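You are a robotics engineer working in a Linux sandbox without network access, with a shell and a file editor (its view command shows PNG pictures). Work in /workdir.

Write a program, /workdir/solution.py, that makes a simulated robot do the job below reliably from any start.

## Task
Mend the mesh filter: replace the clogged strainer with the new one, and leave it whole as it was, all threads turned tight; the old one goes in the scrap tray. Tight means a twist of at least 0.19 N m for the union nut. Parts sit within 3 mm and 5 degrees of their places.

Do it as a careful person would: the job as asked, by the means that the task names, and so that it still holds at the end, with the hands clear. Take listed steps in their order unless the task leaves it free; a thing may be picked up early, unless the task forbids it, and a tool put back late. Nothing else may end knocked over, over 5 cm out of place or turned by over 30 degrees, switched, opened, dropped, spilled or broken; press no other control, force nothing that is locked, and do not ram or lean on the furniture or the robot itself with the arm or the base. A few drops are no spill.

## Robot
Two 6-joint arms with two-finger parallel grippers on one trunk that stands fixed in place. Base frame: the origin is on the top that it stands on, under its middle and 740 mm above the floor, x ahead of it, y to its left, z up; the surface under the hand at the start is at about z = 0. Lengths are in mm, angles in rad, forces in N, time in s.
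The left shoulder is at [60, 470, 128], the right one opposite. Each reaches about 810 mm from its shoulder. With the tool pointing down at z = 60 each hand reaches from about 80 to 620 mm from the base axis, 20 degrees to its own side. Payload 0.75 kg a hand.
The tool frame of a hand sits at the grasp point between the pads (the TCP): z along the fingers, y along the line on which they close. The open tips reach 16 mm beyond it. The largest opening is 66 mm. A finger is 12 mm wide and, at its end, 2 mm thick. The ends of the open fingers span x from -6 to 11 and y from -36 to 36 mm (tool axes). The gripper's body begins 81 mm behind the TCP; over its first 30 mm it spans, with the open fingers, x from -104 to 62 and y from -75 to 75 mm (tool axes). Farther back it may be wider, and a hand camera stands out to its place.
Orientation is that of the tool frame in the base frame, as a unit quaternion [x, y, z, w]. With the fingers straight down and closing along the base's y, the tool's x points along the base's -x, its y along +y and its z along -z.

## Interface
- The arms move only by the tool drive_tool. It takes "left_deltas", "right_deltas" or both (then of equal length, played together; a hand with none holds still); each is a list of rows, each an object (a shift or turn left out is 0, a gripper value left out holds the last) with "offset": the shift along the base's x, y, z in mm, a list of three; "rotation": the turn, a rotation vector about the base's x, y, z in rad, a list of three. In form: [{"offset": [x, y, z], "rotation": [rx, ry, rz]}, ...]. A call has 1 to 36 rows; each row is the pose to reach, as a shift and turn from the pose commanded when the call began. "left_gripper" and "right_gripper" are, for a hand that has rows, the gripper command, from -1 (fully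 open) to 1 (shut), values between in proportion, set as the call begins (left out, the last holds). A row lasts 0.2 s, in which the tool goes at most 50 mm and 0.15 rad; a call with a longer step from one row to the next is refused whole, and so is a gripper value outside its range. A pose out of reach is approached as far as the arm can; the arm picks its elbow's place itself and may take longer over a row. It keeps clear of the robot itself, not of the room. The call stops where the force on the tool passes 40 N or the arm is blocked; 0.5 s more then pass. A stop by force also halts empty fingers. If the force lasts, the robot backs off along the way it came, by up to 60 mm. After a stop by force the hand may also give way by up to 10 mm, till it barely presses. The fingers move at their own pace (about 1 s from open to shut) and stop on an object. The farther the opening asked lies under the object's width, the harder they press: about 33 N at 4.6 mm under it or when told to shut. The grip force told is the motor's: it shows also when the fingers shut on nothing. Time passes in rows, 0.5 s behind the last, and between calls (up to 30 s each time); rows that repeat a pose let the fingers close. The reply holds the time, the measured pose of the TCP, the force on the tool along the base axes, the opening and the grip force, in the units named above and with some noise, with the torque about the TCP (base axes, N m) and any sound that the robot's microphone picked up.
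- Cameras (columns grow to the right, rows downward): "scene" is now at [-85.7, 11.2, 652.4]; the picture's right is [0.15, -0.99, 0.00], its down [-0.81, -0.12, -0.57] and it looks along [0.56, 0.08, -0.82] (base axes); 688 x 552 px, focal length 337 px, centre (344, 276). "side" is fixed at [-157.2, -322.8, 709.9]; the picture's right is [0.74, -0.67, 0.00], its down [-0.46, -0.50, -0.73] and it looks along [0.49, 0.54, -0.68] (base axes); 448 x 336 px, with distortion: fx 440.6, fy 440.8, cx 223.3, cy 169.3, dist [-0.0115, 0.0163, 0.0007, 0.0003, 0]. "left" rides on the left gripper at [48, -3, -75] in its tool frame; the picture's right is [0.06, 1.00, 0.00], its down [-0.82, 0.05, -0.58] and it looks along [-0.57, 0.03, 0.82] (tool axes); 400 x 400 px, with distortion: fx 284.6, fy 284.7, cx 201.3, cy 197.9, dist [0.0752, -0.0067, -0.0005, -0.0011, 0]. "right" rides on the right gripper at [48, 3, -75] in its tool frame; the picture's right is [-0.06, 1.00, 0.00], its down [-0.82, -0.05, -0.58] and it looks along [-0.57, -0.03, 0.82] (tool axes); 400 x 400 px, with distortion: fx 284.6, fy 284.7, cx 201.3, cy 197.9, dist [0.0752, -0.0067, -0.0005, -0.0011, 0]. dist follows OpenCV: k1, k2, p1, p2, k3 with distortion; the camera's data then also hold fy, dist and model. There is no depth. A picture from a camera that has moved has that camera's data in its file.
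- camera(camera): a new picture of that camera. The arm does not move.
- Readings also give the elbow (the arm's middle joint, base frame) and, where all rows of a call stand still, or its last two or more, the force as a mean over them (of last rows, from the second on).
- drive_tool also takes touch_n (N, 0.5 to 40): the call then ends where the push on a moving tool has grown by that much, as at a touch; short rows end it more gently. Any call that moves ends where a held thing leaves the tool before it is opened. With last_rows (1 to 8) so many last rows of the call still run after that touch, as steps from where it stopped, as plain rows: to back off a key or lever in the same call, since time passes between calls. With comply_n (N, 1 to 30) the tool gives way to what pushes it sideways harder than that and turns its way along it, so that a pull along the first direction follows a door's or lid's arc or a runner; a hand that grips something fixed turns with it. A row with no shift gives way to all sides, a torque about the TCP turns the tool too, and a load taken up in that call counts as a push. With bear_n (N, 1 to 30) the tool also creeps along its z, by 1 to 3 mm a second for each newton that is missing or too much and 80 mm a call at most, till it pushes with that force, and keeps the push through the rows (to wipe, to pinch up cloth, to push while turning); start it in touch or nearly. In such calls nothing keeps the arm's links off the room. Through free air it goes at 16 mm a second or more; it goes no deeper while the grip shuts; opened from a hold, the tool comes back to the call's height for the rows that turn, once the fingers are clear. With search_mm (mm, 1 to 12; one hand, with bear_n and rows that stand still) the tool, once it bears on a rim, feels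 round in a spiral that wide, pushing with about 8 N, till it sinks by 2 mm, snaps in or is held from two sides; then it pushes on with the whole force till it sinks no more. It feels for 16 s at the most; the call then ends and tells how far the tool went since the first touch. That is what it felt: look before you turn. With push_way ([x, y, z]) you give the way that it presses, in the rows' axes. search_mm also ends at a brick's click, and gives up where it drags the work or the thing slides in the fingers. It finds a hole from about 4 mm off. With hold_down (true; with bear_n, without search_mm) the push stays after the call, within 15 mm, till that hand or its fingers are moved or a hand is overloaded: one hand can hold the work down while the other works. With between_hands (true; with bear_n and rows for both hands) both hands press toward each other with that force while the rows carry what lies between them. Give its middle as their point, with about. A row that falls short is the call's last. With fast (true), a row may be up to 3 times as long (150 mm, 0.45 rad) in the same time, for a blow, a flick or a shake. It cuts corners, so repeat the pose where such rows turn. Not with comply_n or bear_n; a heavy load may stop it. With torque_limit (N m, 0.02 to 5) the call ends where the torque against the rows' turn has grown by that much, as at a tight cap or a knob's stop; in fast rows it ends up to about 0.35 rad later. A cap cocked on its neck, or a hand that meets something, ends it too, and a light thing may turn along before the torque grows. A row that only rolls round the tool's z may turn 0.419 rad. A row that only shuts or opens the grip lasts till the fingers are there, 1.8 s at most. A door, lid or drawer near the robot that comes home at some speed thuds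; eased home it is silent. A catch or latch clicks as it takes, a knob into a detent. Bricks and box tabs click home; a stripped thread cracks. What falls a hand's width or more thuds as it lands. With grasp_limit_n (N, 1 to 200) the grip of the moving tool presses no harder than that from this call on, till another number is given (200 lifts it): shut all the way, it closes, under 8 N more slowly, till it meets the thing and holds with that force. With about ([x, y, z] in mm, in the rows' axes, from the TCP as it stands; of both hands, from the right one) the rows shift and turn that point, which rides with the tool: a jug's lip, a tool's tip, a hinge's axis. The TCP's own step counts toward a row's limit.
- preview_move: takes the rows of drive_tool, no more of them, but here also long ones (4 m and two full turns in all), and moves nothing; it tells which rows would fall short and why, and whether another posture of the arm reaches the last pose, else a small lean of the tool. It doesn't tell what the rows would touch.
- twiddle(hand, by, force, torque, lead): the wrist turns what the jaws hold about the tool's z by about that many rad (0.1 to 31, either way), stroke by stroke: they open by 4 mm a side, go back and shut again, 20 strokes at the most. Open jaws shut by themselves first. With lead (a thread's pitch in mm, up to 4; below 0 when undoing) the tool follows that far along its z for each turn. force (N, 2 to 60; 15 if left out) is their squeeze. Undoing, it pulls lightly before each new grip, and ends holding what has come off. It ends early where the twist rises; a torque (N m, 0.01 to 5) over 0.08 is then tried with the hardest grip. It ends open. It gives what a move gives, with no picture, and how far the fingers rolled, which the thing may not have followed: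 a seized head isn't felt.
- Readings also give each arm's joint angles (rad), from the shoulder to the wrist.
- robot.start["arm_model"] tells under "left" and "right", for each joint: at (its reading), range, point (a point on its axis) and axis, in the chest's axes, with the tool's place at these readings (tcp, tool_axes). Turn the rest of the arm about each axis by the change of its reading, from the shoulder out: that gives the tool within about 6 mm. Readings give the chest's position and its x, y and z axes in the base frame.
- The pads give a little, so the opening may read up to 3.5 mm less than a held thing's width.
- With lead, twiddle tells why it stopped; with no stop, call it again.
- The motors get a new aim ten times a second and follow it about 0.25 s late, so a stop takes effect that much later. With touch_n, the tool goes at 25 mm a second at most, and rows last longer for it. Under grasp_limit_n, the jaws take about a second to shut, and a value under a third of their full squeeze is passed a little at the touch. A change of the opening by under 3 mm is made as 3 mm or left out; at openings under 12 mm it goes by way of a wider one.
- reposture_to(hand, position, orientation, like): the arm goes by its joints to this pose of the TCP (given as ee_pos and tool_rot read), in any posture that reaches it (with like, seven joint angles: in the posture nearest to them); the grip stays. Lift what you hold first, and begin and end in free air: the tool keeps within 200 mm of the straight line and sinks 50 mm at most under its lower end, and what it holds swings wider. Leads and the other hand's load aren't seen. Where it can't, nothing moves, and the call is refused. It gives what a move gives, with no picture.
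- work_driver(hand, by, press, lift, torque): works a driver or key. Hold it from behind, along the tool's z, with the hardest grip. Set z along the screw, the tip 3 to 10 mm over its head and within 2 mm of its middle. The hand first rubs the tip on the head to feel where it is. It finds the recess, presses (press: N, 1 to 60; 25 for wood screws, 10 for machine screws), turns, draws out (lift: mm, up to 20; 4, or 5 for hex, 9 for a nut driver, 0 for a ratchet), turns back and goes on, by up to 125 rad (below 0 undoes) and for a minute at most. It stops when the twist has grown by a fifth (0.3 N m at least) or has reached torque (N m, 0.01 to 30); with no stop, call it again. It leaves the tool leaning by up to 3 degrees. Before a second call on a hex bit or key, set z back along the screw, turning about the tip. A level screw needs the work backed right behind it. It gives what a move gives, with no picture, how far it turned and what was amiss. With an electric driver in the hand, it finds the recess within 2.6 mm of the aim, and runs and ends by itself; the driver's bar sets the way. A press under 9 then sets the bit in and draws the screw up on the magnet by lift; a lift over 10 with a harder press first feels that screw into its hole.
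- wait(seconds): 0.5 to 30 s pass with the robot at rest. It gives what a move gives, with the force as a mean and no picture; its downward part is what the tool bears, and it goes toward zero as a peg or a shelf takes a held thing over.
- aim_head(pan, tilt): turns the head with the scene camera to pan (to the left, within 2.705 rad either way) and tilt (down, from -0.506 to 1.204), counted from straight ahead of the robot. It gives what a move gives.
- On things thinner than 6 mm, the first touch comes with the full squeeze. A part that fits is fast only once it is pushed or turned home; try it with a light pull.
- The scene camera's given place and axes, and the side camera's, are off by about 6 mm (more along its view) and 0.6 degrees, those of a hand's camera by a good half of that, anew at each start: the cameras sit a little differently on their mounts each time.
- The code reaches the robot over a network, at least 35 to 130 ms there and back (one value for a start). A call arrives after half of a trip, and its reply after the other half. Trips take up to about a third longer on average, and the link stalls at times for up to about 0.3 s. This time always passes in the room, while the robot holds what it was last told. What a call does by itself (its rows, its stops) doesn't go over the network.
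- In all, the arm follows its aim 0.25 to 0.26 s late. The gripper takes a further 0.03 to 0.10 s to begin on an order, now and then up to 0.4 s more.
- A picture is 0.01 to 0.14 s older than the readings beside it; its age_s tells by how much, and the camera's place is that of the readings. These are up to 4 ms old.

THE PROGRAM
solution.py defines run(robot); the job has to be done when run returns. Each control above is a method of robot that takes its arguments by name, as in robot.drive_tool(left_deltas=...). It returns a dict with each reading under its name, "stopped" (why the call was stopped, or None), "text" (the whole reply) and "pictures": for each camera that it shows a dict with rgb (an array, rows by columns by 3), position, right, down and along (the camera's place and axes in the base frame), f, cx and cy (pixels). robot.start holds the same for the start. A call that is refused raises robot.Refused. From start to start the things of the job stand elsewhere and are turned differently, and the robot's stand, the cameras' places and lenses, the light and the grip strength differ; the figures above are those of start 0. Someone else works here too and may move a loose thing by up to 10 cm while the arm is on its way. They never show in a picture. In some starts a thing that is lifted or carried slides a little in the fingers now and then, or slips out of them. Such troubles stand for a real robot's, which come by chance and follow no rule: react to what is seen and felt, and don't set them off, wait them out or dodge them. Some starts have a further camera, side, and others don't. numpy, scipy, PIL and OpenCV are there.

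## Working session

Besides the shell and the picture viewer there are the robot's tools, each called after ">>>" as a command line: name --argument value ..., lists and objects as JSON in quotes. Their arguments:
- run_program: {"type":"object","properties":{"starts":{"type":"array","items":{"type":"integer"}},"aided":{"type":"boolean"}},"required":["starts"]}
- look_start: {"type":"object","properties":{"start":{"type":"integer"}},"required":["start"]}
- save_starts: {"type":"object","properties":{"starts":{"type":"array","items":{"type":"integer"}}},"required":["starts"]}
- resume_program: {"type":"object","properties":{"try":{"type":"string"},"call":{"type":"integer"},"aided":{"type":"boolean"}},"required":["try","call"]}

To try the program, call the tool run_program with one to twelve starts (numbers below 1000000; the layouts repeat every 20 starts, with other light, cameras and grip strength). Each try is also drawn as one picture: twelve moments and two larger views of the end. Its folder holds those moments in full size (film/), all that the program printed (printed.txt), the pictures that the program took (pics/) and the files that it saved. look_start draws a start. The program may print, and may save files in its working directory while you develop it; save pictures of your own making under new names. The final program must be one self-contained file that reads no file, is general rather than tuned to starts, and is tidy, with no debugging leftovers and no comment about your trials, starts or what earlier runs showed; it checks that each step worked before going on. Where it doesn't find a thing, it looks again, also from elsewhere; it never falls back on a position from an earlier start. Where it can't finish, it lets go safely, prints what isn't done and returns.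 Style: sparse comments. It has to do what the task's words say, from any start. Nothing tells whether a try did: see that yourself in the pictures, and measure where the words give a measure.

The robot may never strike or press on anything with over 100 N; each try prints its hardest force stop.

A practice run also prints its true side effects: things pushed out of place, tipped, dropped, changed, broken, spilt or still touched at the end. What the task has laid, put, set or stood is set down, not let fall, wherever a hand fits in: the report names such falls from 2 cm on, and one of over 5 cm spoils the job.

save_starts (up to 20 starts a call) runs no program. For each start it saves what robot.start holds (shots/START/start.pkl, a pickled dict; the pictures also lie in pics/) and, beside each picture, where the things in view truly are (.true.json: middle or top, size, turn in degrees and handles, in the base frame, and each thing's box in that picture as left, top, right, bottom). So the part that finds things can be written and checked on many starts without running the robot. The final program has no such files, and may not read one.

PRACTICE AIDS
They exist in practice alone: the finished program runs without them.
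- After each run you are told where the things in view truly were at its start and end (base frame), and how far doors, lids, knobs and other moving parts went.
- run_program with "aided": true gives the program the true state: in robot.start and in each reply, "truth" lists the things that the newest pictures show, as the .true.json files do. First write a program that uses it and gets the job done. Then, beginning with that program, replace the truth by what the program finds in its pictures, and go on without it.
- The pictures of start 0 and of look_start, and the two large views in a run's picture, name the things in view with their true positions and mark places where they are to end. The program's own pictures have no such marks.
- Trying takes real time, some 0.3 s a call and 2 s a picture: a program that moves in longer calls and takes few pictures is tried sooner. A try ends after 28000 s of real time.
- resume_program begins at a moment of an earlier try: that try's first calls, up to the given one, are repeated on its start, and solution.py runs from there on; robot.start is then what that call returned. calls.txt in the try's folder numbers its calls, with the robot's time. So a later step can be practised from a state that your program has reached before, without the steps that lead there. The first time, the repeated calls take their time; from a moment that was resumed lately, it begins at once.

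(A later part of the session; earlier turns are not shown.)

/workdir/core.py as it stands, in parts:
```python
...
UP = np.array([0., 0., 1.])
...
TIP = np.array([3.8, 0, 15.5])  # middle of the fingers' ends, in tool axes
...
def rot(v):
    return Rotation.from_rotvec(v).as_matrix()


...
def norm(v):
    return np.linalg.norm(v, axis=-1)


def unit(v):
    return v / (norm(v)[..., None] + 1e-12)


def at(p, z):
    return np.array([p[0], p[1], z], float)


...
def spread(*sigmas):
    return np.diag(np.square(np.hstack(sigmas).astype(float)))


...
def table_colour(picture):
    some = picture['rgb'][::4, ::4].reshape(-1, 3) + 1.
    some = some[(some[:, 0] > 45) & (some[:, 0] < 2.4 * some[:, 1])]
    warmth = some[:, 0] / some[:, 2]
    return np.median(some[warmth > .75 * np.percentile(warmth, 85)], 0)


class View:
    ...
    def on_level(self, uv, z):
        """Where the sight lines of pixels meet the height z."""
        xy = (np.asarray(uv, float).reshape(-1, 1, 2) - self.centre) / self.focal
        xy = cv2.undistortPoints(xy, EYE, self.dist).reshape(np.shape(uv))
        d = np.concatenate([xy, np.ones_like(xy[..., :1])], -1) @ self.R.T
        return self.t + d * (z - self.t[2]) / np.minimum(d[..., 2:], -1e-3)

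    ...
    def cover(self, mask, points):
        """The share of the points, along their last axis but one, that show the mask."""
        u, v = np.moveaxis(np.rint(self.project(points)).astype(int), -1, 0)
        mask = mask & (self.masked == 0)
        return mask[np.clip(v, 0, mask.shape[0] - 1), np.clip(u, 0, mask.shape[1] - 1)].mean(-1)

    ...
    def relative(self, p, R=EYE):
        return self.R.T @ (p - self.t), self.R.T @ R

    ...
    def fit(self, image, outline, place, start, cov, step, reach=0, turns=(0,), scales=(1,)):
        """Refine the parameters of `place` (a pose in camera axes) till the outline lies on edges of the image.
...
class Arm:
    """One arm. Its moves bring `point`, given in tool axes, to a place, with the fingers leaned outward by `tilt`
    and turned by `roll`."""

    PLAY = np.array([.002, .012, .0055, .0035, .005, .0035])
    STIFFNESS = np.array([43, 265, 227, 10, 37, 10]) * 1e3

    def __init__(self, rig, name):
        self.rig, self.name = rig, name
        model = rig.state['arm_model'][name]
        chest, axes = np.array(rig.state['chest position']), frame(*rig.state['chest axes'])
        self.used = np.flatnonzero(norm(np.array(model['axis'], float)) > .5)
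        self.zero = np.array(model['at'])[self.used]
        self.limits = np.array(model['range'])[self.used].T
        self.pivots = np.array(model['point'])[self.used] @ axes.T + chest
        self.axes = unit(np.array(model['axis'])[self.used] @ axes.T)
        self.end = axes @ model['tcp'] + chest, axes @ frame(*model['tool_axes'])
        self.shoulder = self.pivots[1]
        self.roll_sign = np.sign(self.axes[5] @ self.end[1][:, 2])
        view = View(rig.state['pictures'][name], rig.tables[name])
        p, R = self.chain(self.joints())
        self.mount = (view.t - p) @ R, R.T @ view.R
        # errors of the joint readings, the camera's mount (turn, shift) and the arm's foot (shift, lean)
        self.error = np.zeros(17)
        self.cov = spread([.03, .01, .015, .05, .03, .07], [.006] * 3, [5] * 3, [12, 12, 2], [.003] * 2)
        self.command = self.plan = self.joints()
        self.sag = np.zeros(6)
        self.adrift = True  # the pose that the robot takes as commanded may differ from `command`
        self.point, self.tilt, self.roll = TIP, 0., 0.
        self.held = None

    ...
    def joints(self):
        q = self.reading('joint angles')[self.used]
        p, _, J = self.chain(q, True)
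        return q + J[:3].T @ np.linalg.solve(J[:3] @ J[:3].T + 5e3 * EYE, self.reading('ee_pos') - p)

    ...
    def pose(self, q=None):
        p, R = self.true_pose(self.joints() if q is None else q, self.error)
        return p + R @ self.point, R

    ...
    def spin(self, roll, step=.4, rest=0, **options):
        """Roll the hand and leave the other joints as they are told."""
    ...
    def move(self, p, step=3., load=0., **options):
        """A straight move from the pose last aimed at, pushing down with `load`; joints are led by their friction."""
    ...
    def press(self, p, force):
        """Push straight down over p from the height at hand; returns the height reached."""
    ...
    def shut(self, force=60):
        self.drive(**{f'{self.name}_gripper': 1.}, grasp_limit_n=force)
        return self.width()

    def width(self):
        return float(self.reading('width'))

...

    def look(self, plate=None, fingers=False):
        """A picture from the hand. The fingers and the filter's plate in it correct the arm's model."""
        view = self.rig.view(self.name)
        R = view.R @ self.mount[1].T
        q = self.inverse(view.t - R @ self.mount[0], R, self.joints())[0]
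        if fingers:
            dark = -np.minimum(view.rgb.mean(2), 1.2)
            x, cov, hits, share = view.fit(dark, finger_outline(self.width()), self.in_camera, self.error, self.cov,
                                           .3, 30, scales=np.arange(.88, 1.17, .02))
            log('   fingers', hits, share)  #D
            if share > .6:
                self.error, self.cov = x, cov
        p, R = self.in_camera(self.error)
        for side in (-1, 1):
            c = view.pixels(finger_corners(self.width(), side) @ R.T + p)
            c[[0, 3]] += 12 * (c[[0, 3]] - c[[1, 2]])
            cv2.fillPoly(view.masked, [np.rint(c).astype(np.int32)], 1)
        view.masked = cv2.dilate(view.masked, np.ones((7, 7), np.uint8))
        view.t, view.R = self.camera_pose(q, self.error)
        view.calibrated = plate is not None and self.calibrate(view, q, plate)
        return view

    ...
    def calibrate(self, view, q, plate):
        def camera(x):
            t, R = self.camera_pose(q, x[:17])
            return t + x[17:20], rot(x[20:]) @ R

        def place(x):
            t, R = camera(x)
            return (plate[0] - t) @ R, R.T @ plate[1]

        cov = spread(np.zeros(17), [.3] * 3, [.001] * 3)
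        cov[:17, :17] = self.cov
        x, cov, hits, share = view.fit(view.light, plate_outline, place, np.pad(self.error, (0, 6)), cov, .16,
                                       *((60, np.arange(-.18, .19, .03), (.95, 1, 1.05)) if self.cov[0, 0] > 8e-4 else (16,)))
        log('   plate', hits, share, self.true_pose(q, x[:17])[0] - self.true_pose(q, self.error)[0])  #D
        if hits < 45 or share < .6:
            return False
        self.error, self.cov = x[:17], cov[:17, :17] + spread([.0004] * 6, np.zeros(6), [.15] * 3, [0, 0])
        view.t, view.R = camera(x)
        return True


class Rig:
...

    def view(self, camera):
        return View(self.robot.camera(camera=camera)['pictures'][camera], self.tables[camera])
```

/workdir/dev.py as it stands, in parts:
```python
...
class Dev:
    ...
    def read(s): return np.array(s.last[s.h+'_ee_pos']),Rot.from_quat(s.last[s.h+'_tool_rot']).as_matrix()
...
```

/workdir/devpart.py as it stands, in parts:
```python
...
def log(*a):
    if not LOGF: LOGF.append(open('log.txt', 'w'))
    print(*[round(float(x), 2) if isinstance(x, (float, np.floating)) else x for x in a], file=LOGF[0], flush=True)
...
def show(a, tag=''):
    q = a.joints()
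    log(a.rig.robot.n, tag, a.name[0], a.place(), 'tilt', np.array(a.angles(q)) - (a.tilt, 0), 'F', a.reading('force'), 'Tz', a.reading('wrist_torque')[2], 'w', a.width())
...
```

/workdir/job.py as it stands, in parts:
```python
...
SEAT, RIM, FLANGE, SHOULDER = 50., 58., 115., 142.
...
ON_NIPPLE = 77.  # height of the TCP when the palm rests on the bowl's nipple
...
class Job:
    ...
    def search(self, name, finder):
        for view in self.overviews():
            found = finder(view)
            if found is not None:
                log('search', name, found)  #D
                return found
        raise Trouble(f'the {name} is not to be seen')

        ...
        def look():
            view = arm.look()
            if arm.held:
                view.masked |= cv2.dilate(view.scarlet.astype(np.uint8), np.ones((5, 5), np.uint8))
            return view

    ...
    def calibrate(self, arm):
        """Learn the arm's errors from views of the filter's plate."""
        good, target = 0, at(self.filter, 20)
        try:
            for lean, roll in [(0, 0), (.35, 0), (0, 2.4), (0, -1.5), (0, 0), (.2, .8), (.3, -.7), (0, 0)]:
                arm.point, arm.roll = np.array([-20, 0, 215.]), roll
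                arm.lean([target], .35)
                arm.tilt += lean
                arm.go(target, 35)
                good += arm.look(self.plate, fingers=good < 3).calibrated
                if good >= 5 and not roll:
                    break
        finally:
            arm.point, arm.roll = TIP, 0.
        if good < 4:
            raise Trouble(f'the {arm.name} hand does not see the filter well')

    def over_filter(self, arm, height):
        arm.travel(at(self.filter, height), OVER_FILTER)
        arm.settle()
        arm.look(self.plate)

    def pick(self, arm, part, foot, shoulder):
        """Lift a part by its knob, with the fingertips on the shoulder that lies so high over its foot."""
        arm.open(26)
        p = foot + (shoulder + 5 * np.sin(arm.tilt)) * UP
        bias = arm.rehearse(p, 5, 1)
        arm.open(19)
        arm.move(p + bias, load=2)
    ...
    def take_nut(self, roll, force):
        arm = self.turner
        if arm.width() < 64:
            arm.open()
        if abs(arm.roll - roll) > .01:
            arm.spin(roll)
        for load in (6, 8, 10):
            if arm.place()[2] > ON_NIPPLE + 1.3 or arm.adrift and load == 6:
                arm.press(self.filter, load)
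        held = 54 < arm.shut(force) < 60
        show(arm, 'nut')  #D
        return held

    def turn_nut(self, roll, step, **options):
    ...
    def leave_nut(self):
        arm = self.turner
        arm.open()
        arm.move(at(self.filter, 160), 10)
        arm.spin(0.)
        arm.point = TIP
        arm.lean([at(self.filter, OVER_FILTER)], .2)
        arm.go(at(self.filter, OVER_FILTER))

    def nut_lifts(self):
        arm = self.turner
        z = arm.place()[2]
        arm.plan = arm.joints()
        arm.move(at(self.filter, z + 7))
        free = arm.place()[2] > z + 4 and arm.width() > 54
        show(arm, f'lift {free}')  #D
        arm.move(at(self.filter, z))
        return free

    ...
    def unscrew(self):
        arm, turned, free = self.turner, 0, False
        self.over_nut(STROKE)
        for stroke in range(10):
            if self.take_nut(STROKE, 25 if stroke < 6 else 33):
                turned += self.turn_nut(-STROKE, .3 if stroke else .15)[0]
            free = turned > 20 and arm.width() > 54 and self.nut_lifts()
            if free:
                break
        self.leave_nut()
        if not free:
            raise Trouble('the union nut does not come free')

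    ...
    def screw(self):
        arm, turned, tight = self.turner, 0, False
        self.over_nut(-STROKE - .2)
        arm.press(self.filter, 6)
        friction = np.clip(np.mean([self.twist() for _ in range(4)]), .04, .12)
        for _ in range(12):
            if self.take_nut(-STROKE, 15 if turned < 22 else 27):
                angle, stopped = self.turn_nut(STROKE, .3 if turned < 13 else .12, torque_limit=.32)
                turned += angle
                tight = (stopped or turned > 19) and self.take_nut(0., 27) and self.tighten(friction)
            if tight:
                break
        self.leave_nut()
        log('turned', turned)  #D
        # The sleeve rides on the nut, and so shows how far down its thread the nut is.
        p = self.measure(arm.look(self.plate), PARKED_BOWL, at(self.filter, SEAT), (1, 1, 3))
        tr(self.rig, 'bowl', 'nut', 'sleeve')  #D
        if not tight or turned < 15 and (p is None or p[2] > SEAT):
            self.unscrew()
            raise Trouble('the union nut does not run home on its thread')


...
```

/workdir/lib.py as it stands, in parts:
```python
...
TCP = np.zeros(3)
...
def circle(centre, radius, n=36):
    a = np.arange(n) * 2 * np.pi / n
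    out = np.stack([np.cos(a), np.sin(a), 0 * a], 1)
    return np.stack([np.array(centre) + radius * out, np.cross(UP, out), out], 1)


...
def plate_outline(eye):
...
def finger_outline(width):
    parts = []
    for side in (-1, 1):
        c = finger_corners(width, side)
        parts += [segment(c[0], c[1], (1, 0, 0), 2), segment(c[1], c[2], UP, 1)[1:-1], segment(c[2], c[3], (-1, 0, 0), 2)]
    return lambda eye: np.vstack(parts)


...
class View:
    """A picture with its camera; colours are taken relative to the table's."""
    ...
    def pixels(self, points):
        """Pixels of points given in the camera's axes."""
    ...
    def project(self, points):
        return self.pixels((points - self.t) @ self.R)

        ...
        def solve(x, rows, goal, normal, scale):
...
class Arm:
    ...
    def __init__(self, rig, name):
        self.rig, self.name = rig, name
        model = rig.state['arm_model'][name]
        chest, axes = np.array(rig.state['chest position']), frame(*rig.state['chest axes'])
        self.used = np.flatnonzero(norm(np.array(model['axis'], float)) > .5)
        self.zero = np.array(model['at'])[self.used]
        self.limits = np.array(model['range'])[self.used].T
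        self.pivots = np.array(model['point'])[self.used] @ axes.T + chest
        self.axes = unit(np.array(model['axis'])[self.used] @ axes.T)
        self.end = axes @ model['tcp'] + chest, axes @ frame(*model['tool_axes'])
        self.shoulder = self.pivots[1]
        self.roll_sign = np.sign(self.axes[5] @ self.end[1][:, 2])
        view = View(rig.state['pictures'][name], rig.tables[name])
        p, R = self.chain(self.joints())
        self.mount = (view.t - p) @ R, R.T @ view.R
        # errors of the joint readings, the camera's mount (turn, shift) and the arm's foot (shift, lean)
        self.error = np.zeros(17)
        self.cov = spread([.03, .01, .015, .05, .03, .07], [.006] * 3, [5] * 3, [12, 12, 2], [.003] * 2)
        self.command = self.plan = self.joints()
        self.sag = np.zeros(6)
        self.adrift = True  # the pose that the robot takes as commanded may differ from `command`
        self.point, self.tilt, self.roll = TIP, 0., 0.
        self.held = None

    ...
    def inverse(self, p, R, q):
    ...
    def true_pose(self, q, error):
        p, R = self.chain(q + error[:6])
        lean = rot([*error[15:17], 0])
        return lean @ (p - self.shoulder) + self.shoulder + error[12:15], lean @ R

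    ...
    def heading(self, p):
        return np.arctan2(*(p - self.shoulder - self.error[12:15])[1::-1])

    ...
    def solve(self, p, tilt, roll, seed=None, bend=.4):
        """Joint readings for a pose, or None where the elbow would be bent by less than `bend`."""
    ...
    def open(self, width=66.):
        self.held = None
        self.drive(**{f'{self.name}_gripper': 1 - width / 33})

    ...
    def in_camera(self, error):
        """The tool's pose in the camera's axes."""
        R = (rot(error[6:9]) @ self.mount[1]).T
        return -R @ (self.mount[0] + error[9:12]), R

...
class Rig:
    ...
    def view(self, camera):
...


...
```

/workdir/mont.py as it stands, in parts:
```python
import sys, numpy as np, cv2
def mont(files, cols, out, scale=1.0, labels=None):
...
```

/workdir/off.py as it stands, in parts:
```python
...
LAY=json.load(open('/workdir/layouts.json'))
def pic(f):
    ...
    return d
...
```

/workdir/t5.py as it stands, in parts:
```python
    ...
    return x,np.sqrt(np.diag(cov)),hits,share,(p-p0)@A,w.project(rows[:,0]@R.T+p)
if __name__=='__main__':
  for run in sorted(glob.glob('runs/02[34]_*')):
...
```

```bash
cd /workdir && head -34 runs/027_start406/log.txt | cut -c1-120 | grep -v "^ \{7\}\[" | sed -n '2p;7,30p'; cat > t17.py <<'EOF'
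import re,glob,pickle,numpy as np
np.set_printoptions(precision=1,suppress=True,linewidth=200)
num=lambda s:np.array([float(x) for x in s.split()])
for r in sorted(glob.glob('runs/02[567]_*')):
    L=open(r+'/log.txt').read()
    if '===== undo' not in L: continue
    F=np.array([float(x) for x in re.search(r'search filter \(array\(\[([^\]]*)\]',L).group(1).split(',')])
    s=r[5:].ljust(16)
    for a,b in (('===== undo','===== set'),('===== tighten','===== end')):
        if a not in L: continue
        part=L[L.index(a):L.index(b)]
        first=num(re.search(r'press \d+ . \[([^\]]*)\]',part).group(1))-F
        nuts=[(num(m.group(1))-F,float(m.group(2))) for m in re.finditer(r'nut . \[([^\]]*)\].* w ([\d.]+)',part)]
        good=[n[0] for n in nuts if n[1]>54]
        s+=f' | first {first} grip1 {good[0][:2]} med {np.median(good,0)} bad {len(nuts)-len(good)}/{len(nuts)}'
    print(s)
EOF
python3 t17.py
```

```text
search filter (array([330.87, -57.49,   0.  ]), array([[ 1.  , -0.01,  0.  ],
   fingers 70 0.93
   plate 87 0.93 [  2.26 -12.53  -0.91]
   fingers 60 0.8
   plate 80 0.85 [-1.28 -0.31  0.34]
   fingers 74 0.99
   plate 105 0.93 [-0.35 -0.08 -0.05]
   plate 88 0.97 [0.03 0.27 0.01]
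   plate 91 0.91 [ 0.17  0.01 -0.07]
   fingers 65 0.88
   plate 86 0.83 [ 6.56 -4.9   7.38]
   fingers 68 0.92
   plate 70 0.74 [-9.69 -5.76 -1.57]
   fingers 65 0.88
   plate 84 0.9 [-0.01  0.9  -1.2 ]
   plate 110 0.96 [-0.33  2.79 -0.26]
   plate 82 0.8 [ 0.19  1.2  -0.07]
===== undo the union nut call 28 time 58.5 real 35
   plate 67 0.97 [0.09 0.26 1.14]
39 press 6 r [331.57 -55.74  80.73] tilt [0. 2.] F [ 2.4  3.7 13.1] Tz -0.02 w 66.0
40 press 8 r [332.05 -55.69  80.71] tilt [0.01 2.  ] F [ 2.1  2.5 15.8] Tz 0.01 w 66.0
41 press 10 r [331.96 -55.88  80.65] tilt [0.01 2.  ] F [ 0.6  1.  14.9] Tz 0.0 w 66.0
42 nut r [329.57 -56.68  80.76] tilt [0. 2.] F [-1.5 -1.5 18. ] Tz -0.02 w 44.3
44 press 6 r [329.43 -55.59  80.73] tilt [0. 2.] F [-2.3 -2.6 14.8] Tz 0.07 w 66.0
45 press 8 r [329.43 -55.59  80.73] tilt [0. 2.] F [-5.6 -7.5 12.9] Tz 0.0 w 66.0
025_start142930  | first [-0.6  0.9 79.5] grip1 [-0.3  1.3] med [-0.3  1.4 78. ] bad 0/6 | first [-0.2 -0.6 81.5] grip1 [ 0.8 -0.1] med [ 1.2 -0.3 77.5] bad 0/6
025_start200     | first [ 0.1 -0.7 80.6] grip1 [0.5 0.5] med [ 0.6  0.1 76.9] bad 0/6 | first [-0.9 -0.8 79. ] grip1 [0.1 0.7] med [-0.   0.6 77.5] bad 0/6
025_start201     | first [-0.2  2.  79.4] grip1 [-0.4  1.4] med [-1.1  1.6 77.6] bad 0/6 | first [-0.2 -0.6 77.9] grip1 [-0.2 -0.3] med [-0.2 -0.2 77.5] bad 0/6
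025_start202     | first [-1.2 -1.3 77.2] grip1 [0.4 0.1] med [ 0.6 -0.5 76.9] bad 0/6 | first [-0.1 -0.7 79.8] grip1 [-1.   0.4] med [-0.5  0.3 76.8] bad 0/6
025_start204     | first [-0.9 -0.8 78. ] grip1 [ 0.4 -0.4] med [ 0.3 -0.2 77.5] bad 0/10
025_start206     | first [ 0.5 -2.  80.6] grip1 [-0.4  0.6] med [-0.3  0.5 77.6] bad 0/6 | first [-0.2 -1.3 80.3] grip1 [-1.1  0.2] med [-1.   0.5 77.7] bad 0/6
025_start208     | first [-0.4 -0.4 78.3] grip1 [0.5 0.4] med [ 0.2  1.1 77.3] bad 0/6 | first [-0.6 -2.2 78.2] grip1 [-0.3 -0.2] med [ 0.  -0.1 77.5] bad 0/8
025_start211     | first [ 0.   0.7 77.9] grip1 [ 1.2 -0.2] med [ 0.4 -0.3 77. ] bad 0/6 | first [-0.8 -0.5 80.9] grip1 [0.8 0.7] med [ 1.1  0.7 77.6] bad 0/6
025_start218     | first [ 0.2  0.1 79.9] grip1 [ 1.2 -0.2] med [ 1.3 -0.2 77.1] bad 0/6 | first [-0.4  0.3 77.9] grip1 [0.2 0.2] med [ 0.5  0.1 77.4] bad 0/6
025_start26587   | first [-2.  -1.4 79.6] grip1 [-0.2  0.5] med [-0.3  0.6 77.3] bad 0/6 | first [-1.1 -1.6 79.1] grip1 [-0.5 -0.1] med [-1.2  0.1 77.5] bad 0/6
025_start318703  | first [-1.2 -1.3 78.1] grip1 [ 1.1 -0.8] med [ 1.1 -0.8 77.3] bad 0/6 | first [ 0.2 -0.2 77.9] grip1 [ 1.2 -0.7] med [ 1.1 -0.9 77.2] bad 0/6
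025_start993451  | first [ 0.6  1.7 81. ] grip1 [1.5 0.1] med [ 1.   0.1 76.5] bad 0/6 | first [ 0.1  0.6 79.6] grip1 [1.  1.6] med [ 1.4  1.6 77.2] bad 0/6
026_start204     | first [-1.2 -1.  77.9] grip1 [ 0.4 -0.2] med [ 0.3 -0.4 77.7] bad 0/6 | first [ 0.4  0.4 77.2] grip1 [0.5 0.2] med [ 1.3  0.1 77.3] bad 0/6
026_start211     | first [-0.5  0.7 78.8] grip1 [ 1.6 -0.2] med [ 1.6 -0.2 76.8] bad 0/6 | first [ 0.1  0.  78. ] grip1 [1.  0.5] med [ 1.1  0.1 77.3] bad 0/6
026_start218     | first [-0.1  1.5 78.8] grip1 [2.1 0.2] med [ 1.3 -0.1 76.8] bad 0/6 | first [-1.1 -0.2 80.2] grip1 [1.  0.8] med [ 1.6  0.9 77.5] bad 0/6
026_start303     | first [ 1.  -0.6 79.6] grip1 [-0.2 -3.9] med [-1.3 -2.6 76.7] bad 0/6 | first [ 0.7  1.2 85.7] grip1 [ 0.9 -4.1] med [ 0.7 -4.1 77.3] bad 1/9
026_start305     | first [ 1.   0.7 81. ] grip1 [-0.   0.1] med [ 0.5 -0.3 77.2] bad 0/6 | first [ 0.4 -2.  78.4] grip1 [-0.1 -0.2] med [ 0.  -0.2 77.5] bad 0/6
026_start309     | first [-0.8 -0.3 78.2] grip1 [-1.1  1. ] med [-0.9  0.4 77.4] bad 0/6 | first [-0.7 -1.8 77.9] grip1 [-1.4 -0.2] med [-0.4 -0.2 77.3] bad 0/6
026_start312     | first [-0.5 -0.7 77.1] grip1 [ 0.2 -0.1] med [ 0.2 -0.1 76.3] bad 0/6 | first [-2.1 -0.3 78.9] grip1 [-1.  -0.5] med [-0.1 -0.5 76.1] bad 0/8
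026_start313     | first [ 0.4 -0.4 78.6] grip1 [ 1.5 -0.7] med [ 1.2  0.2 76.6] bad 0/6
026_start314     | first [-0.5 -1.1 79.5] grip1 [-0.3  0.9] med [ 0.4  0.4 77. ] bad 0/6 | first [-1.2 -0.5 78.5] grip1 [-0.6  0.1] med [-0.5  0.4 77. ] bad 0/6
026_start315     | first [ 0.3 -0.5 78.3] grip1 [-0.5  0.9] med [-1.3  1.3 77. ] bad 0/6 | first [-1.  -1.2 77.4] grip1 [-1.7  0.5] med [-1.   0.4 77.2] bad 0/6
026_start316     | first [-0.7 -1.2 78.4] grip1 [0.2 0.2] med [ 0.6  0.1 77.4] bad 0/6 | first [ 1.4 -1.3 79.5] grip1 [0.  0.6] med [ 0.2  0.5 77.8] bad 0/6
026_start319     | first [-0.5 -0.5 79.4] grip1 [-0.   0.8] med [ 0.1  0.8 77.9] bad 0/6 | first [-0.2  0.2 79.6] grip1 [0.6 0.9] med [ 0.5  0.7 78.1] bad 0/6
027_start313     | first [ 0.1 -0.7 76.8] grip1 [ 0.8 -0. ] med [ 1.7 -1.  77. ] bad 0/6 | first [ 1.2 -0.3 77.1] grip1 [1.4 0.3] med [ 2.2 -0.1 76.9] bad 0/6
027_start400     | first [ 0.6  0.9 77.4] grip1 [0.5 0.5] med [ 0.3  0.7 77.4] bad 0/6 | first [ 1.7 -1.5 77. ] grip1 [ 0.6 -0.4] med [ 0.5  0.1 77. ] bad 0/6
027_start402     | first [-0.7  0.2 78.5] grip1 [0.5 0.8] med [ 0.1  1.4 77.2] bad 0/6 | first [ 0.1 -0.1 79. ] grip1 [ 0.8 -0.1] med [ 1.   0.4 77.5] bad 0/6
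027_start405     | first [-0.  -2.  78.9] grip1 [ 0.5 -0.4] med [ 1.1 -0.8 77.4] bad 0/6 | first [ 0.8 -1.7 79.1] grip1 [ 0.2 -0. ] med [ 0.1  0.  77.7] bad 0/6
027_start406     | first [ 0.7  1.8 80.7] grip1 [-2.5 -0.8] med [-2.1 -1.2 77.9] bad 29/38 | first [-0.5 -0.1 77.6] grip1 [ 0.5 -2.5] med [ 0.2 -3.  77.9] bad 5/20
027_start407     | first [-0.7 -1.4 77.8] grip1 [ 0.9 -0.1] med [ 0.8 -0.1 77.4] bad 0/6 | first [-0.4  0.2 77.9] grip1 [ 0.5 -0. ] med [ 0.6  0.  77.2] bad 0/6
027_start408     | first [ 0.1 -0.3 79.4] grip1 [0.4 0. ] med [ 0.7 -0.4 77.3] bad 0/6 | first [-0.4 -2.2 78.2] grip1 [-0.2 -0.3] med [-0.3 -0.1 77.4] bad 0/6
027_start410     | first [-1.8 -0.9 78.3] grip1 [-0.6  0.9] med [-1.2  1.6 77.5] bad 0/6 | first [-1.1 -1.4 78.9] grip1 [-1.   0.1] med [-0.3  0.4 77.5] bad 0/6
027_start411     | first [ 0.3 -0.5 77.9] grip1 [ 1.1 -0.4] med [ 1.2 -0.4 77.2] bad 0/6 | first [-1.7  1.7 79. ] grip1 [1.  1.2] med [ 1.2  1.  77.4] bad 0/6
027_start417     | first [-0.3 -1.6 77.9] grip1 [ 0.5 -0.6] med [ 0.1 -0.1 76.9] bad 0/6 | first [ 0.4 -1.5 76.8] grip1 [-0.1  0.1] med [ 0.6  0.3 76.6] bad 0/6
027_start418     | first [ 0.5  0.9 82.4] grip1 [0.3 0.1] med [-0.2  0.1 77.5] bad 0/6 | first [-0.   0.  80.6] grip1 [0.8 0.4] med [ 0.6  0.6 77.7] bad 0/6
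```

```bash
cd /workdir && sed -n '8,27p' runs/026_start303/log.txt | grep "fingers\|plate" | tr '\n' ';' ; echo; cat > cal.py <<'EOF'
"""offline replay of the calibration"""
exec(open('/workdir/off.py').read())
import re
class FakeRobot:
    Refused=RuntimeError
    def __init__(s,start): s.start=start
    def camera(s,camera): return {'pictures':{camera:s.next}}
def load(r):
    sts=sorted(glob.glob(r+'/state_*.pkl'),key=lambda f:int(f.split('_')[-1][:-4])); D=[pickle.load(open(f,'rb')) for f in sts]
    und=[d for d in D if d['tag'].startswith('undo')][0]; nxt=D[D.index(und)+1] if False else D[[id(d) for d in D].index(id(und))+1]
    rig=Rig(FakeRobot(D[0]['start'])); return rig,und,nxt
def feed(arm,f):
    P=pic(f); arm.rig.robot.next=P; v=View(P,arm.rig.tables[arm.name]); R=v.R@arm.mount[1].T; p=v.t-R@arm.mount[0]
    best=None
    for roll in (0,2.2,-1.8):
        for q4 in (1.2,.5):
            q,miss=arm.inverse(p,R,np.array([arm.heading(p)*arm.axes[0,2],.2,1.3,0,q4,arm.roll_sign*roll]))
            c=miss+abs(q[3])+10*(abs(q[5])>3)
            if best is None or c<best[0]: best=c,q
    arm.joints=lambda:best[1]; return best[1]
def overlay(arm,view,plate,S=1):
    im=np.clip(view.rgb*arm.rig.tables[arm.name],0,255).astype(np.uint8)[:,:,::-1]; im=cv2.resize(im,None,fx=S,fy=S,interpolation=cv2.INTER_CUBIC)
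    rows=plate_outline((view.t-plate[0])@plate[1])
    for u in view.project(rows[:,0]@plate[1].T+plate[0]): cv2.circle(im,tuple(int((a+.5)*S) for a in u),1,(0,255,0),-1)
    p,R=arm.in_camera(arm.error)
    for u in view.pixels(finger_outline(66)(0)[:,0]@R.T+p): cv2.circle(im,tuple(int((a+.5)*S) for a in u),1,(0,0,255),-1)
    return im
EOF
cat > t18.py <<'EOF'
exec(open('cal.py').read())
from mont import mont
ims=[]
for r in ('runs/027_start406','runs/026_start303'):
    rig,und,nxt=load(r); arm=getattr(rig,und['job']['turner'][1]); plate=und['job']['plate']
    for i,f in enumerate(sorted(glob.glob(f'{r}/pics/*_{arm.name}.png'))[1:7]):
        feed(arm,f); v=arm.look(plate,fingers=i<3); print(r,f[-13:],v.calibrated,(arm.error*np.r_[[1e3]*9,[1]*6,[1e3]*2]))
        if i<3: ims.append(overlay(arm,v,plate,2)[:560,100:700])
    print('online',nxt['arms'][arm.name]['error']*np.r_[[1e3]*9,[1]*6,[1e3]*2])
mont(ims,3,'v/a.png',.85)
EOF
python3 t18.py
```

```text
   fingers 66 0.85;   plate 104 0.94 [-9.35 -5.89  1.22];   fingers 55 0.71;   plate 89 0.88 [-3.8   2.02  0.07];   fingers 74 0.95;   plate 123 0.94 [-0.38 -0.99  0.71];   plate 107 0.95 [ 0.01  0.25 -0.13];   plate 98 0.95 [ 0.32  0.03 -0.16];   fingers 67 0.97;   plate 83 0.84 [ 1.81 -1.73  3.71];   fingers 66 0.96;   plate 66 0.76 [-6.28 -2.45 -1.72];   fingers 68 0.99;   plate 84 0.95 [ 0.29  0.49 -0.83];   plate 102 0.95 [ 0.02  3.28 -0.18];   plate 84 0.91 [ 0.15  0.18 -0.05];   plate 58 0.98 [-0.05  0.28  1.5 ];
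runs/027_start406 025_right.png True [  0.9  -5.9 -10.4   2.3  -7.  -94.5   2.8  -1.1   1.8   1.3  -2.6  -0.1   5.5  -7.9   0.5   0.5  -0.1]
runs/027_start406 028_right.png True [ 50.    1.1   9.4 -41.2 -67.5 -38.4  -0.9  -0.3  -0.    1.3  -3.   -0.2   4.8 -24.2   1.6   1.1   1.2]
runs/027_start406 031_right.png True [ 46.    5.    9.4 -39.5 -78.5 -40.7  -1.9   6.3  -0.9   0.8  -3.2  -0.7   2.6 -24.7   1.7  -0.    0.3]
runs/027_start406 034_right.png True [ 48.9   7.   14.7 -40.4 -81.  -36.6  -0.3   3.3  -0.1   1.   -3.   -0.5   3.6 -22.2   4.   -1.2  -2.1]
runs/027_start406 036_right.png True [ 48.7   8.2  13.6 -42.2 -79.8 -36.7  -0.1   2.   -0.    1.1  -3.   -0.5   3.5 -21.    4.2  -1.9  -2.7]
runs/027_start406 047_right.png True [ 50.3   5.8  14.9 -43.8 -75.6 -34.1   0.3   1.5   0.2   1.1  -2.9  -0.4   4.6 -20.    4.4  -1.5  -2.3]
online [ 50.3   5.8  14.9 -43.8 -75.6 -34.2   0.3   1.5   0.2   1.1  -2.9  -0.4   4.6 -20.    4.4  -1.5  -2.3]
runs/026_start303 025_right.png True [  1.6  -2.5  -7.7   7.1   7.5 -33.2   2.9  -8.4   4.8  -3.9  -3.4   7.8   3.3  -2.7   0.6   0.2  -0. ]
runs/026_start303 028_right.png True [ 31.5   2.9   4.8 -24.9 -28.5   0.1   0.8  -8.9   4.   -3.8  -3.6   7.9  -2.3  -9.5   0.9   0.9   1.6]
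runs/026_start303 031_right.png True [ 25.7  -0.6  11.5 -27.6 -44.7  -2.5  -2.2  -0.7   2.3  -4.4  -3.9   7.5  -4.7  -8.9   0.1   1.    1.2]
runs/026_start303 034_right.png True [ 31.5   9.2   5.4 -28.2 -39.2   5.3  -1.6  -4.5   2.5  -4.1  -3.9   7.6  -3.7  -7.7   1.2  -0.5  -1. ]
runs/026_start303 036_right.png True [ 34.   10.    4.8 -30.5 -38.1   8.1  -1.1  -4.7   2.7  -4.1  -3.8   7.7  -3.3  -7.8   1.3  -0.6  -1. ]
runs/026_start303 045_right.png True [ 35.6   3.3   8.6 -31.5 -36.3  10.6  -1.4  -4.2   2.6  -4.2  -3.8   7.6  -2.1  -6.4   1.   -0.4  -1.7]
online [ 35.6   3.3   8.6 -31.5 -36.3  10.6  -1.4  -4.2   2.6  -4.2  -3.8   7.6  -2.1  -6.4   1.   -0.4  -1.7]
```

View /workdir/v/a.png

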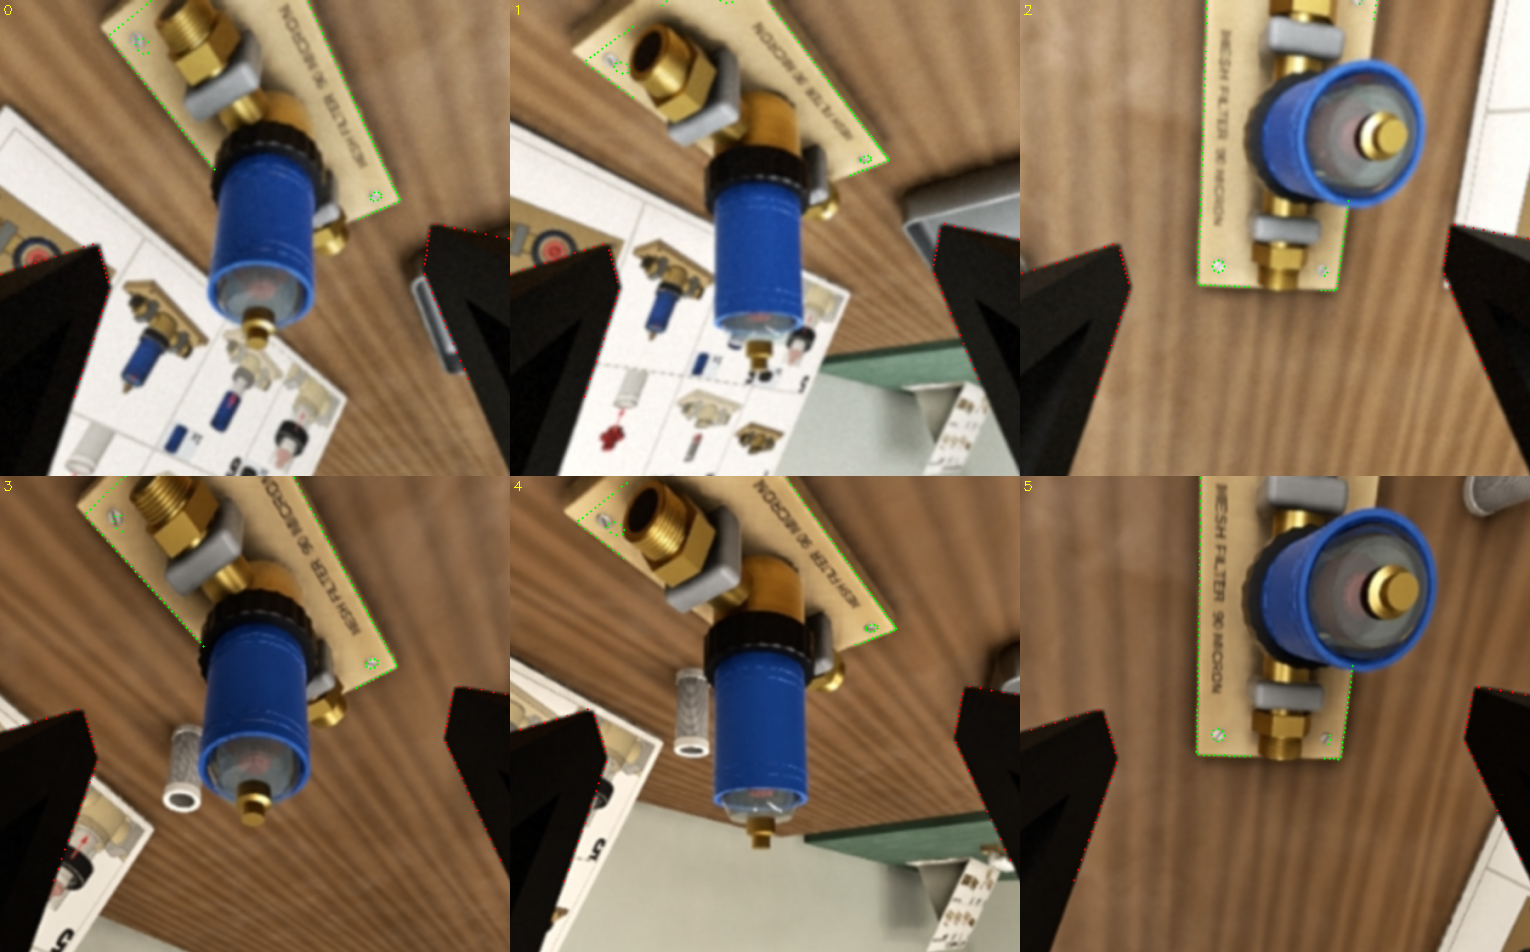

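```bash
cd /workdir && cat > t19.py <<'EOF'
exec(open('cal.py').read())
from multiprocessing import Pool
num=lambda s:np.array([float(x) for x in s.split()])
def grips(r,L,arm,nxt):
    """joint readings at the nut grips while undoing, from the online model"""
    part=L[L.rindex('===== undo'):L.index('===== set')]
    G=[(num(m.group(1)),num(m.group(2))) for m in re.finditer(r'(?:nut|turned) . \[([^\]]*)\] tilt \[([^\]]*)\].* w (5[4-9][\d.]*)',part)]
    keep=arm.error; arm.error=nxt['arms'][arm.name]['error']; arm.point=TCP
    qs=[arm.solve(p,a[0],a[1]) for p,a in G]; arm.error=keep
    return [q for q in qs if q is not None]
def score(arm,qs,F):
    out=[]
    for q in qs:
        p,R=arm.true_pose(q,arm.error); p=p+R@(0,0,12); out.append((p-F)@R[:,1]*np.sign(q[5]))
    out=np.array(out); s=np.array([q[5]>0 for q in qs])
    return np.array([np.median(out[s]),np.median(out[~s])])
def one(r):
    L=open(r+'/log.txt').read()
    if '===== set' not in L: return None
    sts=sorted(glob.glob(r+'/state_*.pkl'),key=lambda f:int(f.split('_')[-1][:-4])); D=[pickle.load(open(f,'rb')) for f in sts]
    rig=Rig(FakeRobot(D[0]['start'])); und=D[1]; nxt=[d for d in D if d['tag'].startswith('set')][0]
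    arm=getattr(rig,und['job']['turner'][1]); plate=und['job']['plate']; qs=grips(r,L,arm,nxt); cov0=arm.cov.copy()
    files=sorted(glob.glob(f'{r}/pics/*_{arm.name}.png'))[1:7]; H=[]
    for i,f in enumerate(files[:5]): feed(arm,f); arm.look(plate,fingers=i<3)
    e1,c1=arm.error.copy(),arm.cov.copy()
    feed(arm,files[5]); arm.look(plate); res=[score(arm,qs,plate[0])]
    for k in (.5,.79):
        arm.error,arm.cov=e1.copy(),cov0*k
        for i in (4,3,2,1,0): feed(arm,files[i]); arm.look(plate,fingers=i>1)
        feed(arm,files[5]); arm.look(plate); res.append(score(arm,qs,plate[0]))
    return r,res
if __name__=='__main__':
    R=[x for x in Pool(os.cpu_count()).map(one,sorted(glob.glob('runs/02[567]_*'))) if x]
    for r,res in R: print(r[5:].ljust(16),*res)
    A=np.array([x[1] for x in R]); print('rms',np.sqrt((A**2).mean((0,2)))*10,'max',abs(A).max((0,2)))
EOF
nproc; time OMP_NUM_THREADS=1 python3 t19.py
```

```text
2
025_start142930  [1.1 0.7] [1.1 0.6] [1.1 0.6]
025_start200     [0.6 0.5] [0.7 0.5] [0.7 0.5]
025_start201     [ 0.1 -0.2] [ 0.3 -0.1] [ 0.4 -0.1]
025_start202     [0.1 0.9] [-0.2  0.2] [-0.3  0.1]
025_start204     [0.1 0.2] [0.1 0.1] [0.1 0.1]
025_start206     [-0.   0.6] [0.1 0.7] [0.1 0.7]
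025_start208     [0.7 0.4] [0.6 0.4] [0.6 0.4]
025_start211     [-0.6 -0.4] [-0.7 -0.5] [-0.7 -0.6]
025_start218     [-0.6 -0.4] [-0.5 -0.3] [-0.5 -0.4]
025_start26587   [ 0.9 -0.2] [ 0.9 -0.4] [ 0.9 -0.4]
025_start318703  [ 0.5 -0.2] [0.6 0. ] [0.5 0. ]
025_start993451  [-0.1 -0. ] [-0.2 -0. ] [-0.2 -0. ]
026_start204     [-0.   0.2] [-0.   0.2] [-0.1  0.2]
026_start211     [-1.5 -1. ] [-1.5 -1.1] [-1.6 -1.1]
026_start218     [-1.7 -1. ] [-1.5 -0.8] [-1.5 -0.8]
026_start303     [-3.2 -4.9] [-1.2 -1.4] [-1.2 -1.4]
026_start305     [ 0.2 -0. ] [0.1 0.1] [0.  0.1]
026_start309     [-0.3  0.1] [-0.1  0.2] [-0.1  0.2]
026_start312     [-0.1 -0.5] [ 0.2 -0.1] [ 0.3 -0. ]
026_start313     [0.8 0. ] [1.1 0.4] [1.1 0.4]
026_start314     [1.2 0.4] [1.1 0.3] [1.1 0.3]
026_start315     [-0.   0.1] [-0.1  0.1] [-0.1  0.1]
026_start316     [0.5 0.8] [0.8 0.9] [0.8 0.9]
026_start319     [0.9 1.4] [1.  1.5] [1.  1.5]
027_start313     [0.6 0.1] [0.8 0.2] [0.8 0.2]
027_start400     [0.6 0.2] [0.6 0.2] [0.6 0.2]
027_start402     [1.5 1.1] [1.5 1.1] [1.5 1.1]
027_start405     [ 0.3 -0.2] [ 0.4 -0. ] [ 0.4 -0. ]
027_start406     [-3.2 -4.2] [-0.8 -0.8] [-0.8 -0.7]
027_start407     [ 0.2 -1. ] [ 0.2 -1. ] [ 0.2 -1. ]
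027_start408     [0.4 0.3] [0.4 0.3] [0.3 0.2]
027_start410     [0.6 0.7] [0.5 0.6] [0.5 0.6]
027_start411     [-0.6  0.1] [-0.4  0.3] [-0.5  0.3]
027_start417     [-0.7 -0.7] [-0.7 -0.7] [-0.7 -0.6]
027_start418     [-0.3  0.1] [-0.2  0.2] [-0.2  0.1]
rms [11.3  6.8  6.8] max [4.9 1.5 1.6]
real	0m28.427s
user	0m48.910s
sys	0m1.717s
```

```bash
cd /workdir && cp core.py core_v5.py && cp job.py job_v5.py && python3 - <<'EOF'
def sub(f,a,b):
    s=open(f).read(); assert s.count(a)==1,(a,s.count(a)); open(f,'w').write(s.replace(a,b))
sub('core.py',"""    STIFFNESS = np.array([43, 265, 227, 10, 37, 10]) * 1e3
""","""    STIFFNESS = np.array([43, 265, 227, 10, 37, 10]) * 1e3
    # errors of the joint readings, the camera's mount (turn, shift) and the arm's foot (shift, lean)
    DOUBT = spread([.03, .01, .015, .05, .03, .07], [.006] * 3, [5] * 3, [12, 12, 2], [.003] * 2)
""")
sub('core.py',"""        # errors of the joint readings, the camera's mount (turn, shift) and the arm's foot (shift, lean)
        self.error = np.zeros(17)
        self.cov = spread([.03, .01, .015, .05, .03, .07], [.006] * 3, [5] * 3, [12, 12, 2], [.003] * 2)
""","""        self.error, self.cov = np.zeros(17), self.DOUBT
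""")
sub('core.py',"""    def look(self, plate=None, fingers=False):
        \"\"\"A picture from the hand. The fingers and the filter's plate in it correct the arm's model.\"\"\"
        view = self.rig.view(self.name)
        R = view.R @ self.mount[1].T
        q = self.inverse(view.t - R @ self.mount[0], R, self.joints())[0]
""","""    def shoot(self):
        return self.rig.picture(self.name), self.joints()

    def look(self, plate=None, fingers=False, shot=None):
        \"\"\"A picture from the hand. The fingers and the filter's plate in it correct the arm's model.\"\"\"
        picture, q = shot or self.shoot()
        view = View(picture, self.rig.tables[self.name])
        R = view.R @ self.mount[1].T
        q = self.inverse(view.t - R @ self.mount[0], R, q)[0]
""")
sub('core.py',"""        x, cov, hits, share = view.fit(view.light, plate_outline, place, np.pad(self.error, (0, 6)), cov, .16,
                                       *((60, np.arange(-.18, .19, .03), (.95, 1, 1.05)) if self.cov[0, 0] > 8e-4 else (16,)))
""","""        sweep = (60, np.arange(-.18, .19, .03), (.95, 1, 1.05)) if self.cov[0, 0] > .9 * self.DOUBT[0, 0] else (16,)
        x, cov, hits, share = view.fit(view.light, plate_outline, place, np.pad(self.error, (0, 6)), cov, .16, *sweep)
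""")
sub('core.py',"""    def view(self, camera):
        return View(self.robot.camera(camera=camera)['pictures'][camera], self.tables[camera])
""","""    def picture(self, camera):
        return self.robot.camera(camera=camera)['pictures'][camera]

    def view(self, camera):
        return View(self.picture(camera), self.tables[camera])
""")
sub('job.py',"""        good, target = 0, at(self.filter, 20)
        try:
""","""        shots, target = [], at(self.filter, 20)
        arm.error, arm.cov = np.zeros(17), arm.DOUBT
        try:
""")
sub('job.py',"""                good += arm.look(self.plate, fingers=good < 3).calibrated
                if good >= 5 and not roll:
                    break
        finally:
            arm.point, arm.roll = TIP, 0.
        if good < 4:
""","""                shot = arm.shoot()
                if arm.look(self.plate, len(shots) < 3, shot).calibrated:
                    shots.append(shot)
                if len(shots) >= 5 and not roll:
                    break
        finally:
            arm.point, arm.roll = TIP, 0.
        # The first views were matched with a rough model, so all are matched once more, backwards.
        arm.cov = arm.DOUBT / 2
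        if sum(arm.look(self.plate, i < 3, shot).calibrated for i, shot in enumerate(shots[::-1])) < 4:
""")
sub('job.py',"""        arm.look(self.plate)
        arm.move(at(self.filter, ON_NIPPLE + 14), 10)
        arm.move(at(self.filter, ON_NIPPLE + 5))
""","""        arm.look(self.plate)
        self.axis = self.filter
        self.straddle_nut()

    def straddle_nut(self):
        self.turner.move(at(self.axis, ON_NIPPLE + 16), 10)
        self.turner.move(at(self.axis, ON_NIPPLE + 5))
""")
sub('job.py',"""                arm.press(self.filter, load)
        held = 54 < arm.shut(force) < 60
        show(arm, 'nut')  #D
        return held
""","""                arm.press(self.axis, load)
        held = 54 < arm.shut(force) < 60
        show(arm, 'nut')  #D
        # Shutting draws the hand toward the axis, also where it has met the sleeve for the nut.
        p, R = arm.pose()
        self.axis = self.axis + R[:, 1] * (at(p - self.axis, 0) @ R[:, 1])
        if not held:
            arm.open()
            self.straddle_nut()
        return held
""")
sub('job.py',"""        arm.move(at(self.filter, z + 7))
""","""        arm.move(at(self.axis, z + 7))
""")
sub('job.py',"""        arm.move(at(self.filter, z))
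        return free""","""        arm.move(at(self.axis, z))
        return free""")
sub('job.py',"""        arm.move(at(self.filter, 160), 10)
        arm.spin(0.)""","""        arm.move(at(self.axis, 160), 10)
        arm.spin(0.)""")
sub('job.py',"""        arm.press(self.filter, 6)
        friction""","""        arm.press(self.axis, 6)
        friction""")
sub('job.py',"""            free = turned > 20 and arm.width() > 54 and self.nut_lifts()
            if free:
                break
""","""                free = turned > 20 and arm.width() > 54 and self.nut_lifts()
            if free:
                break
""")
sub('job.py',"for stroke in range(10):","for stroke in range(12):")
sub('job.py',""".3 if stroke else .15)[0]""",""".3 if turned > 1 else .15)[0]""")
EOF
cat > t20.py <<'EOF'
exec(open('off.py').read())
def sleeve(view,foot):
    front=23*unit(at(view.t-foot,0))@rot(np.outer((-.7,0,.7),UP))
    return view.cover(view.blue>0,(foot+front[:,None]+np.arange(30,80,5)[:,None]*UP).reshape(-1,3))
for r in sorted(glob.glob('runs/02[567]_*')):
  for cam in ('scene','side'):
    n=int(r.split('start')[1]); L=LAY[str(n%20)]
    fs=sorted(glob.glob(f'{r}/pics/*_{cam}.png'))
    if not fs or cam=='side' and n%3: continue
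    view=View(pic(fs[cam=='scene']),table_colour(pic(fs[0])))
    _, _, stats, centres = cv2.connectedComponentsWithStats((view.blue > .1).astype(np.uint8)); s=r[5:].ljust(16)+cam[:2]
    for k in 1 + np.argsort(-stats[1:, 4])[:8]:
        p = view.on_level(centres[k], 85)[:2]; best=(0,)
        for yaw in np.arange(12) * np.pi / 12 if stats[k, 4] > 40 and norm(p) < 700 else ():
            x, _, hits, share = view.fit(view.light, plate_outline, lambda x: view.relative(at(x, 0), rot(x[2] * UP)), [*p, yaw], spread(15, 15, .3), .16, 6, (-.1, 0, .1))
            if hits*share>best[0] and norm(x[:2]-p)<20: best=(hits*share,share,x)
        if best[0]>18: s+=f" |{'*' if norm(best[2][:2]-L['F'])<30 else ' '}{best[0]:.0f} {best[1]:.2f} b{sleeve(view,at(best[2],SEAT)):.2f}"
    print(s)
EOF
OMP_NUM_THREADS=1 python3 t20.py
```

```text
025_start142930 sc |*71 0.84 b1.00 | 41 0.66 b0.23
025_start200    sc |*50 0.72 b1.00 | 28 0.54 b0.23
025_start201    sc |*74 0.85 b1.00 | 53 0.69 b0.30 | 28 0.51 b0.20
025_start201    si |*86 0.81 b1.00
025_start202    sc |*60 0.79 b1.00 | 47 0.70 b0.23
025_start204    sc |*67 0.83 b1.00 | 41 0.64 b0.20 | 41 0.66 b0.13
025_start204    si |*84 0.84 b1.00
025_start206    sc |*69 0.84 b1.00 | 38 0.62 b0.27
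025_start208    sc |*80 0.86 b1.00 | 36 0.61 b0.33 | 42 0.62 b0.20 | 20 0.34 b0.00
025_start211    sc |*54 0.74 b1.00 | 47 0.70 b0.23 | 24 0.40 b0.10
025_start218    sc |*70 0.85 b1.00 | 45 0.69 b0.27
025_start26587  sc |*96 0.87 b1.00 | 40 0.58 b0.27 | 35 0.56 b0.20
025_start318703 sc |*62 0.75 b1.00 | 41 0.63 b0.23 | 44 0.68 b0.17
025_start993451 sc |*67 0.83 b1.00 | 45 0.69 b0.20 | 48 0.71 b0.17
026_start204    sc |*67 0.83 b1.00 | 40 0.63 b0.20 | 40 0.65 b0.13
026_start204    si |*84 0.84 b1.00
026_start211    sc |*54 0.74 b1.00 | 47 0.70 b0.23 | 29 0.44 b0.10
026_start218    sc |*70 0.85 b1.00 | 45 0.69 b0.27
026_start303    sc |*80 0.85 b1.00 | 43 0.64 b0.23
026_start303    si |*105 0.83 b1.00
026_start305    sc |*94 0.88 b1.00 | 27 0.53 b0.30 | 45 0.69 b0.17 | 20 0.33 b0.17
026_start309    sc |*80 0.85 b1.00 | 44 0.63 b0.27
026_start309    si |*102 0.84 b1.00
026_start312    sc |*117 0.92 b1.00 | 43 0.67 b0.23 | 42 0.66 b0.17
026_start312    si |*104 0.84 b1.00
026_start313    sc |*107 0.88 b1.00 | 20 0.35 b0.20 | 40 0.57 b0.20
026_start314    sc |*104 0.88 b1.00 | 41 0.66 b0.27 | 46 0.65 b0.20
026_start315    sc |*94 0.87 b1.00 | 43 0.67 b0.23 | 47 0.70 b0.43 | 30 0.42 b0.17
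026_start315    si |*83 0.86 b1.00 | 24 0.46 b0.23 | 29 0.50 b0.17
026_start316    sc |*70 0.84 b1.00 | 40 0.60 b0.20
026_start319    sc |*73 0.84 b1.00 | 22 0.45 b0.23 | 39 0.64 b0.20
027_start313    sc |*107 0.88 b1.00 | 20 0.35 b0.20 | 40 0.57 b0.20
027_start400    sc |*50 0.72 b1.00 | 24 0.50 b0.27 | 43 0.66 b0.20
027_start401    sc |*54 0.71 b1.00 | 66 0.77 b0.27 | 24 0.48 b0.27
027_start402    sc |*67 0.83 b1.00 | 51 0.73 b0.23 | 19 0.35 b0.47
027_start402    si |*81 0.83 b1.00 | 41 0.49 b0.17
027_start405    sc |*84 0.78 b1.00 | 25 0.50 b0.43 | 39 0.64 b0.13
027_start405    si |*83 0.83 b1.00
027_start406    sc |*71 0.84 b1.00 | 41 0.66 b0.30 | 44 0.68 b0.17
027_start407    sc |*107 0.90 b1.00 | 45 0.63 b0.27 | 42 0.62 b0.37
027_start408    sc |*63 0.75 b1.00 | 43 0.67 b0.23 | 42 0.62 b0.20
027_start408    si |*133 0.88 b1.00
027_start410    sc |*71 0.84 b1.00 | 41 0.66 b0.27
027_start411    sc |*69 0.84 b1.00
027_start411    si |*91 0.79 b1.00
027_start417    sc |*110 0.89 b1.00 | 42 0.62 b0.27
027_start417    si |*84 0.81 b1.00
027_start418    sc |*69 0.84 b1.00 | 41 0.66 b0.20 | 44 0.66 b0.20
```

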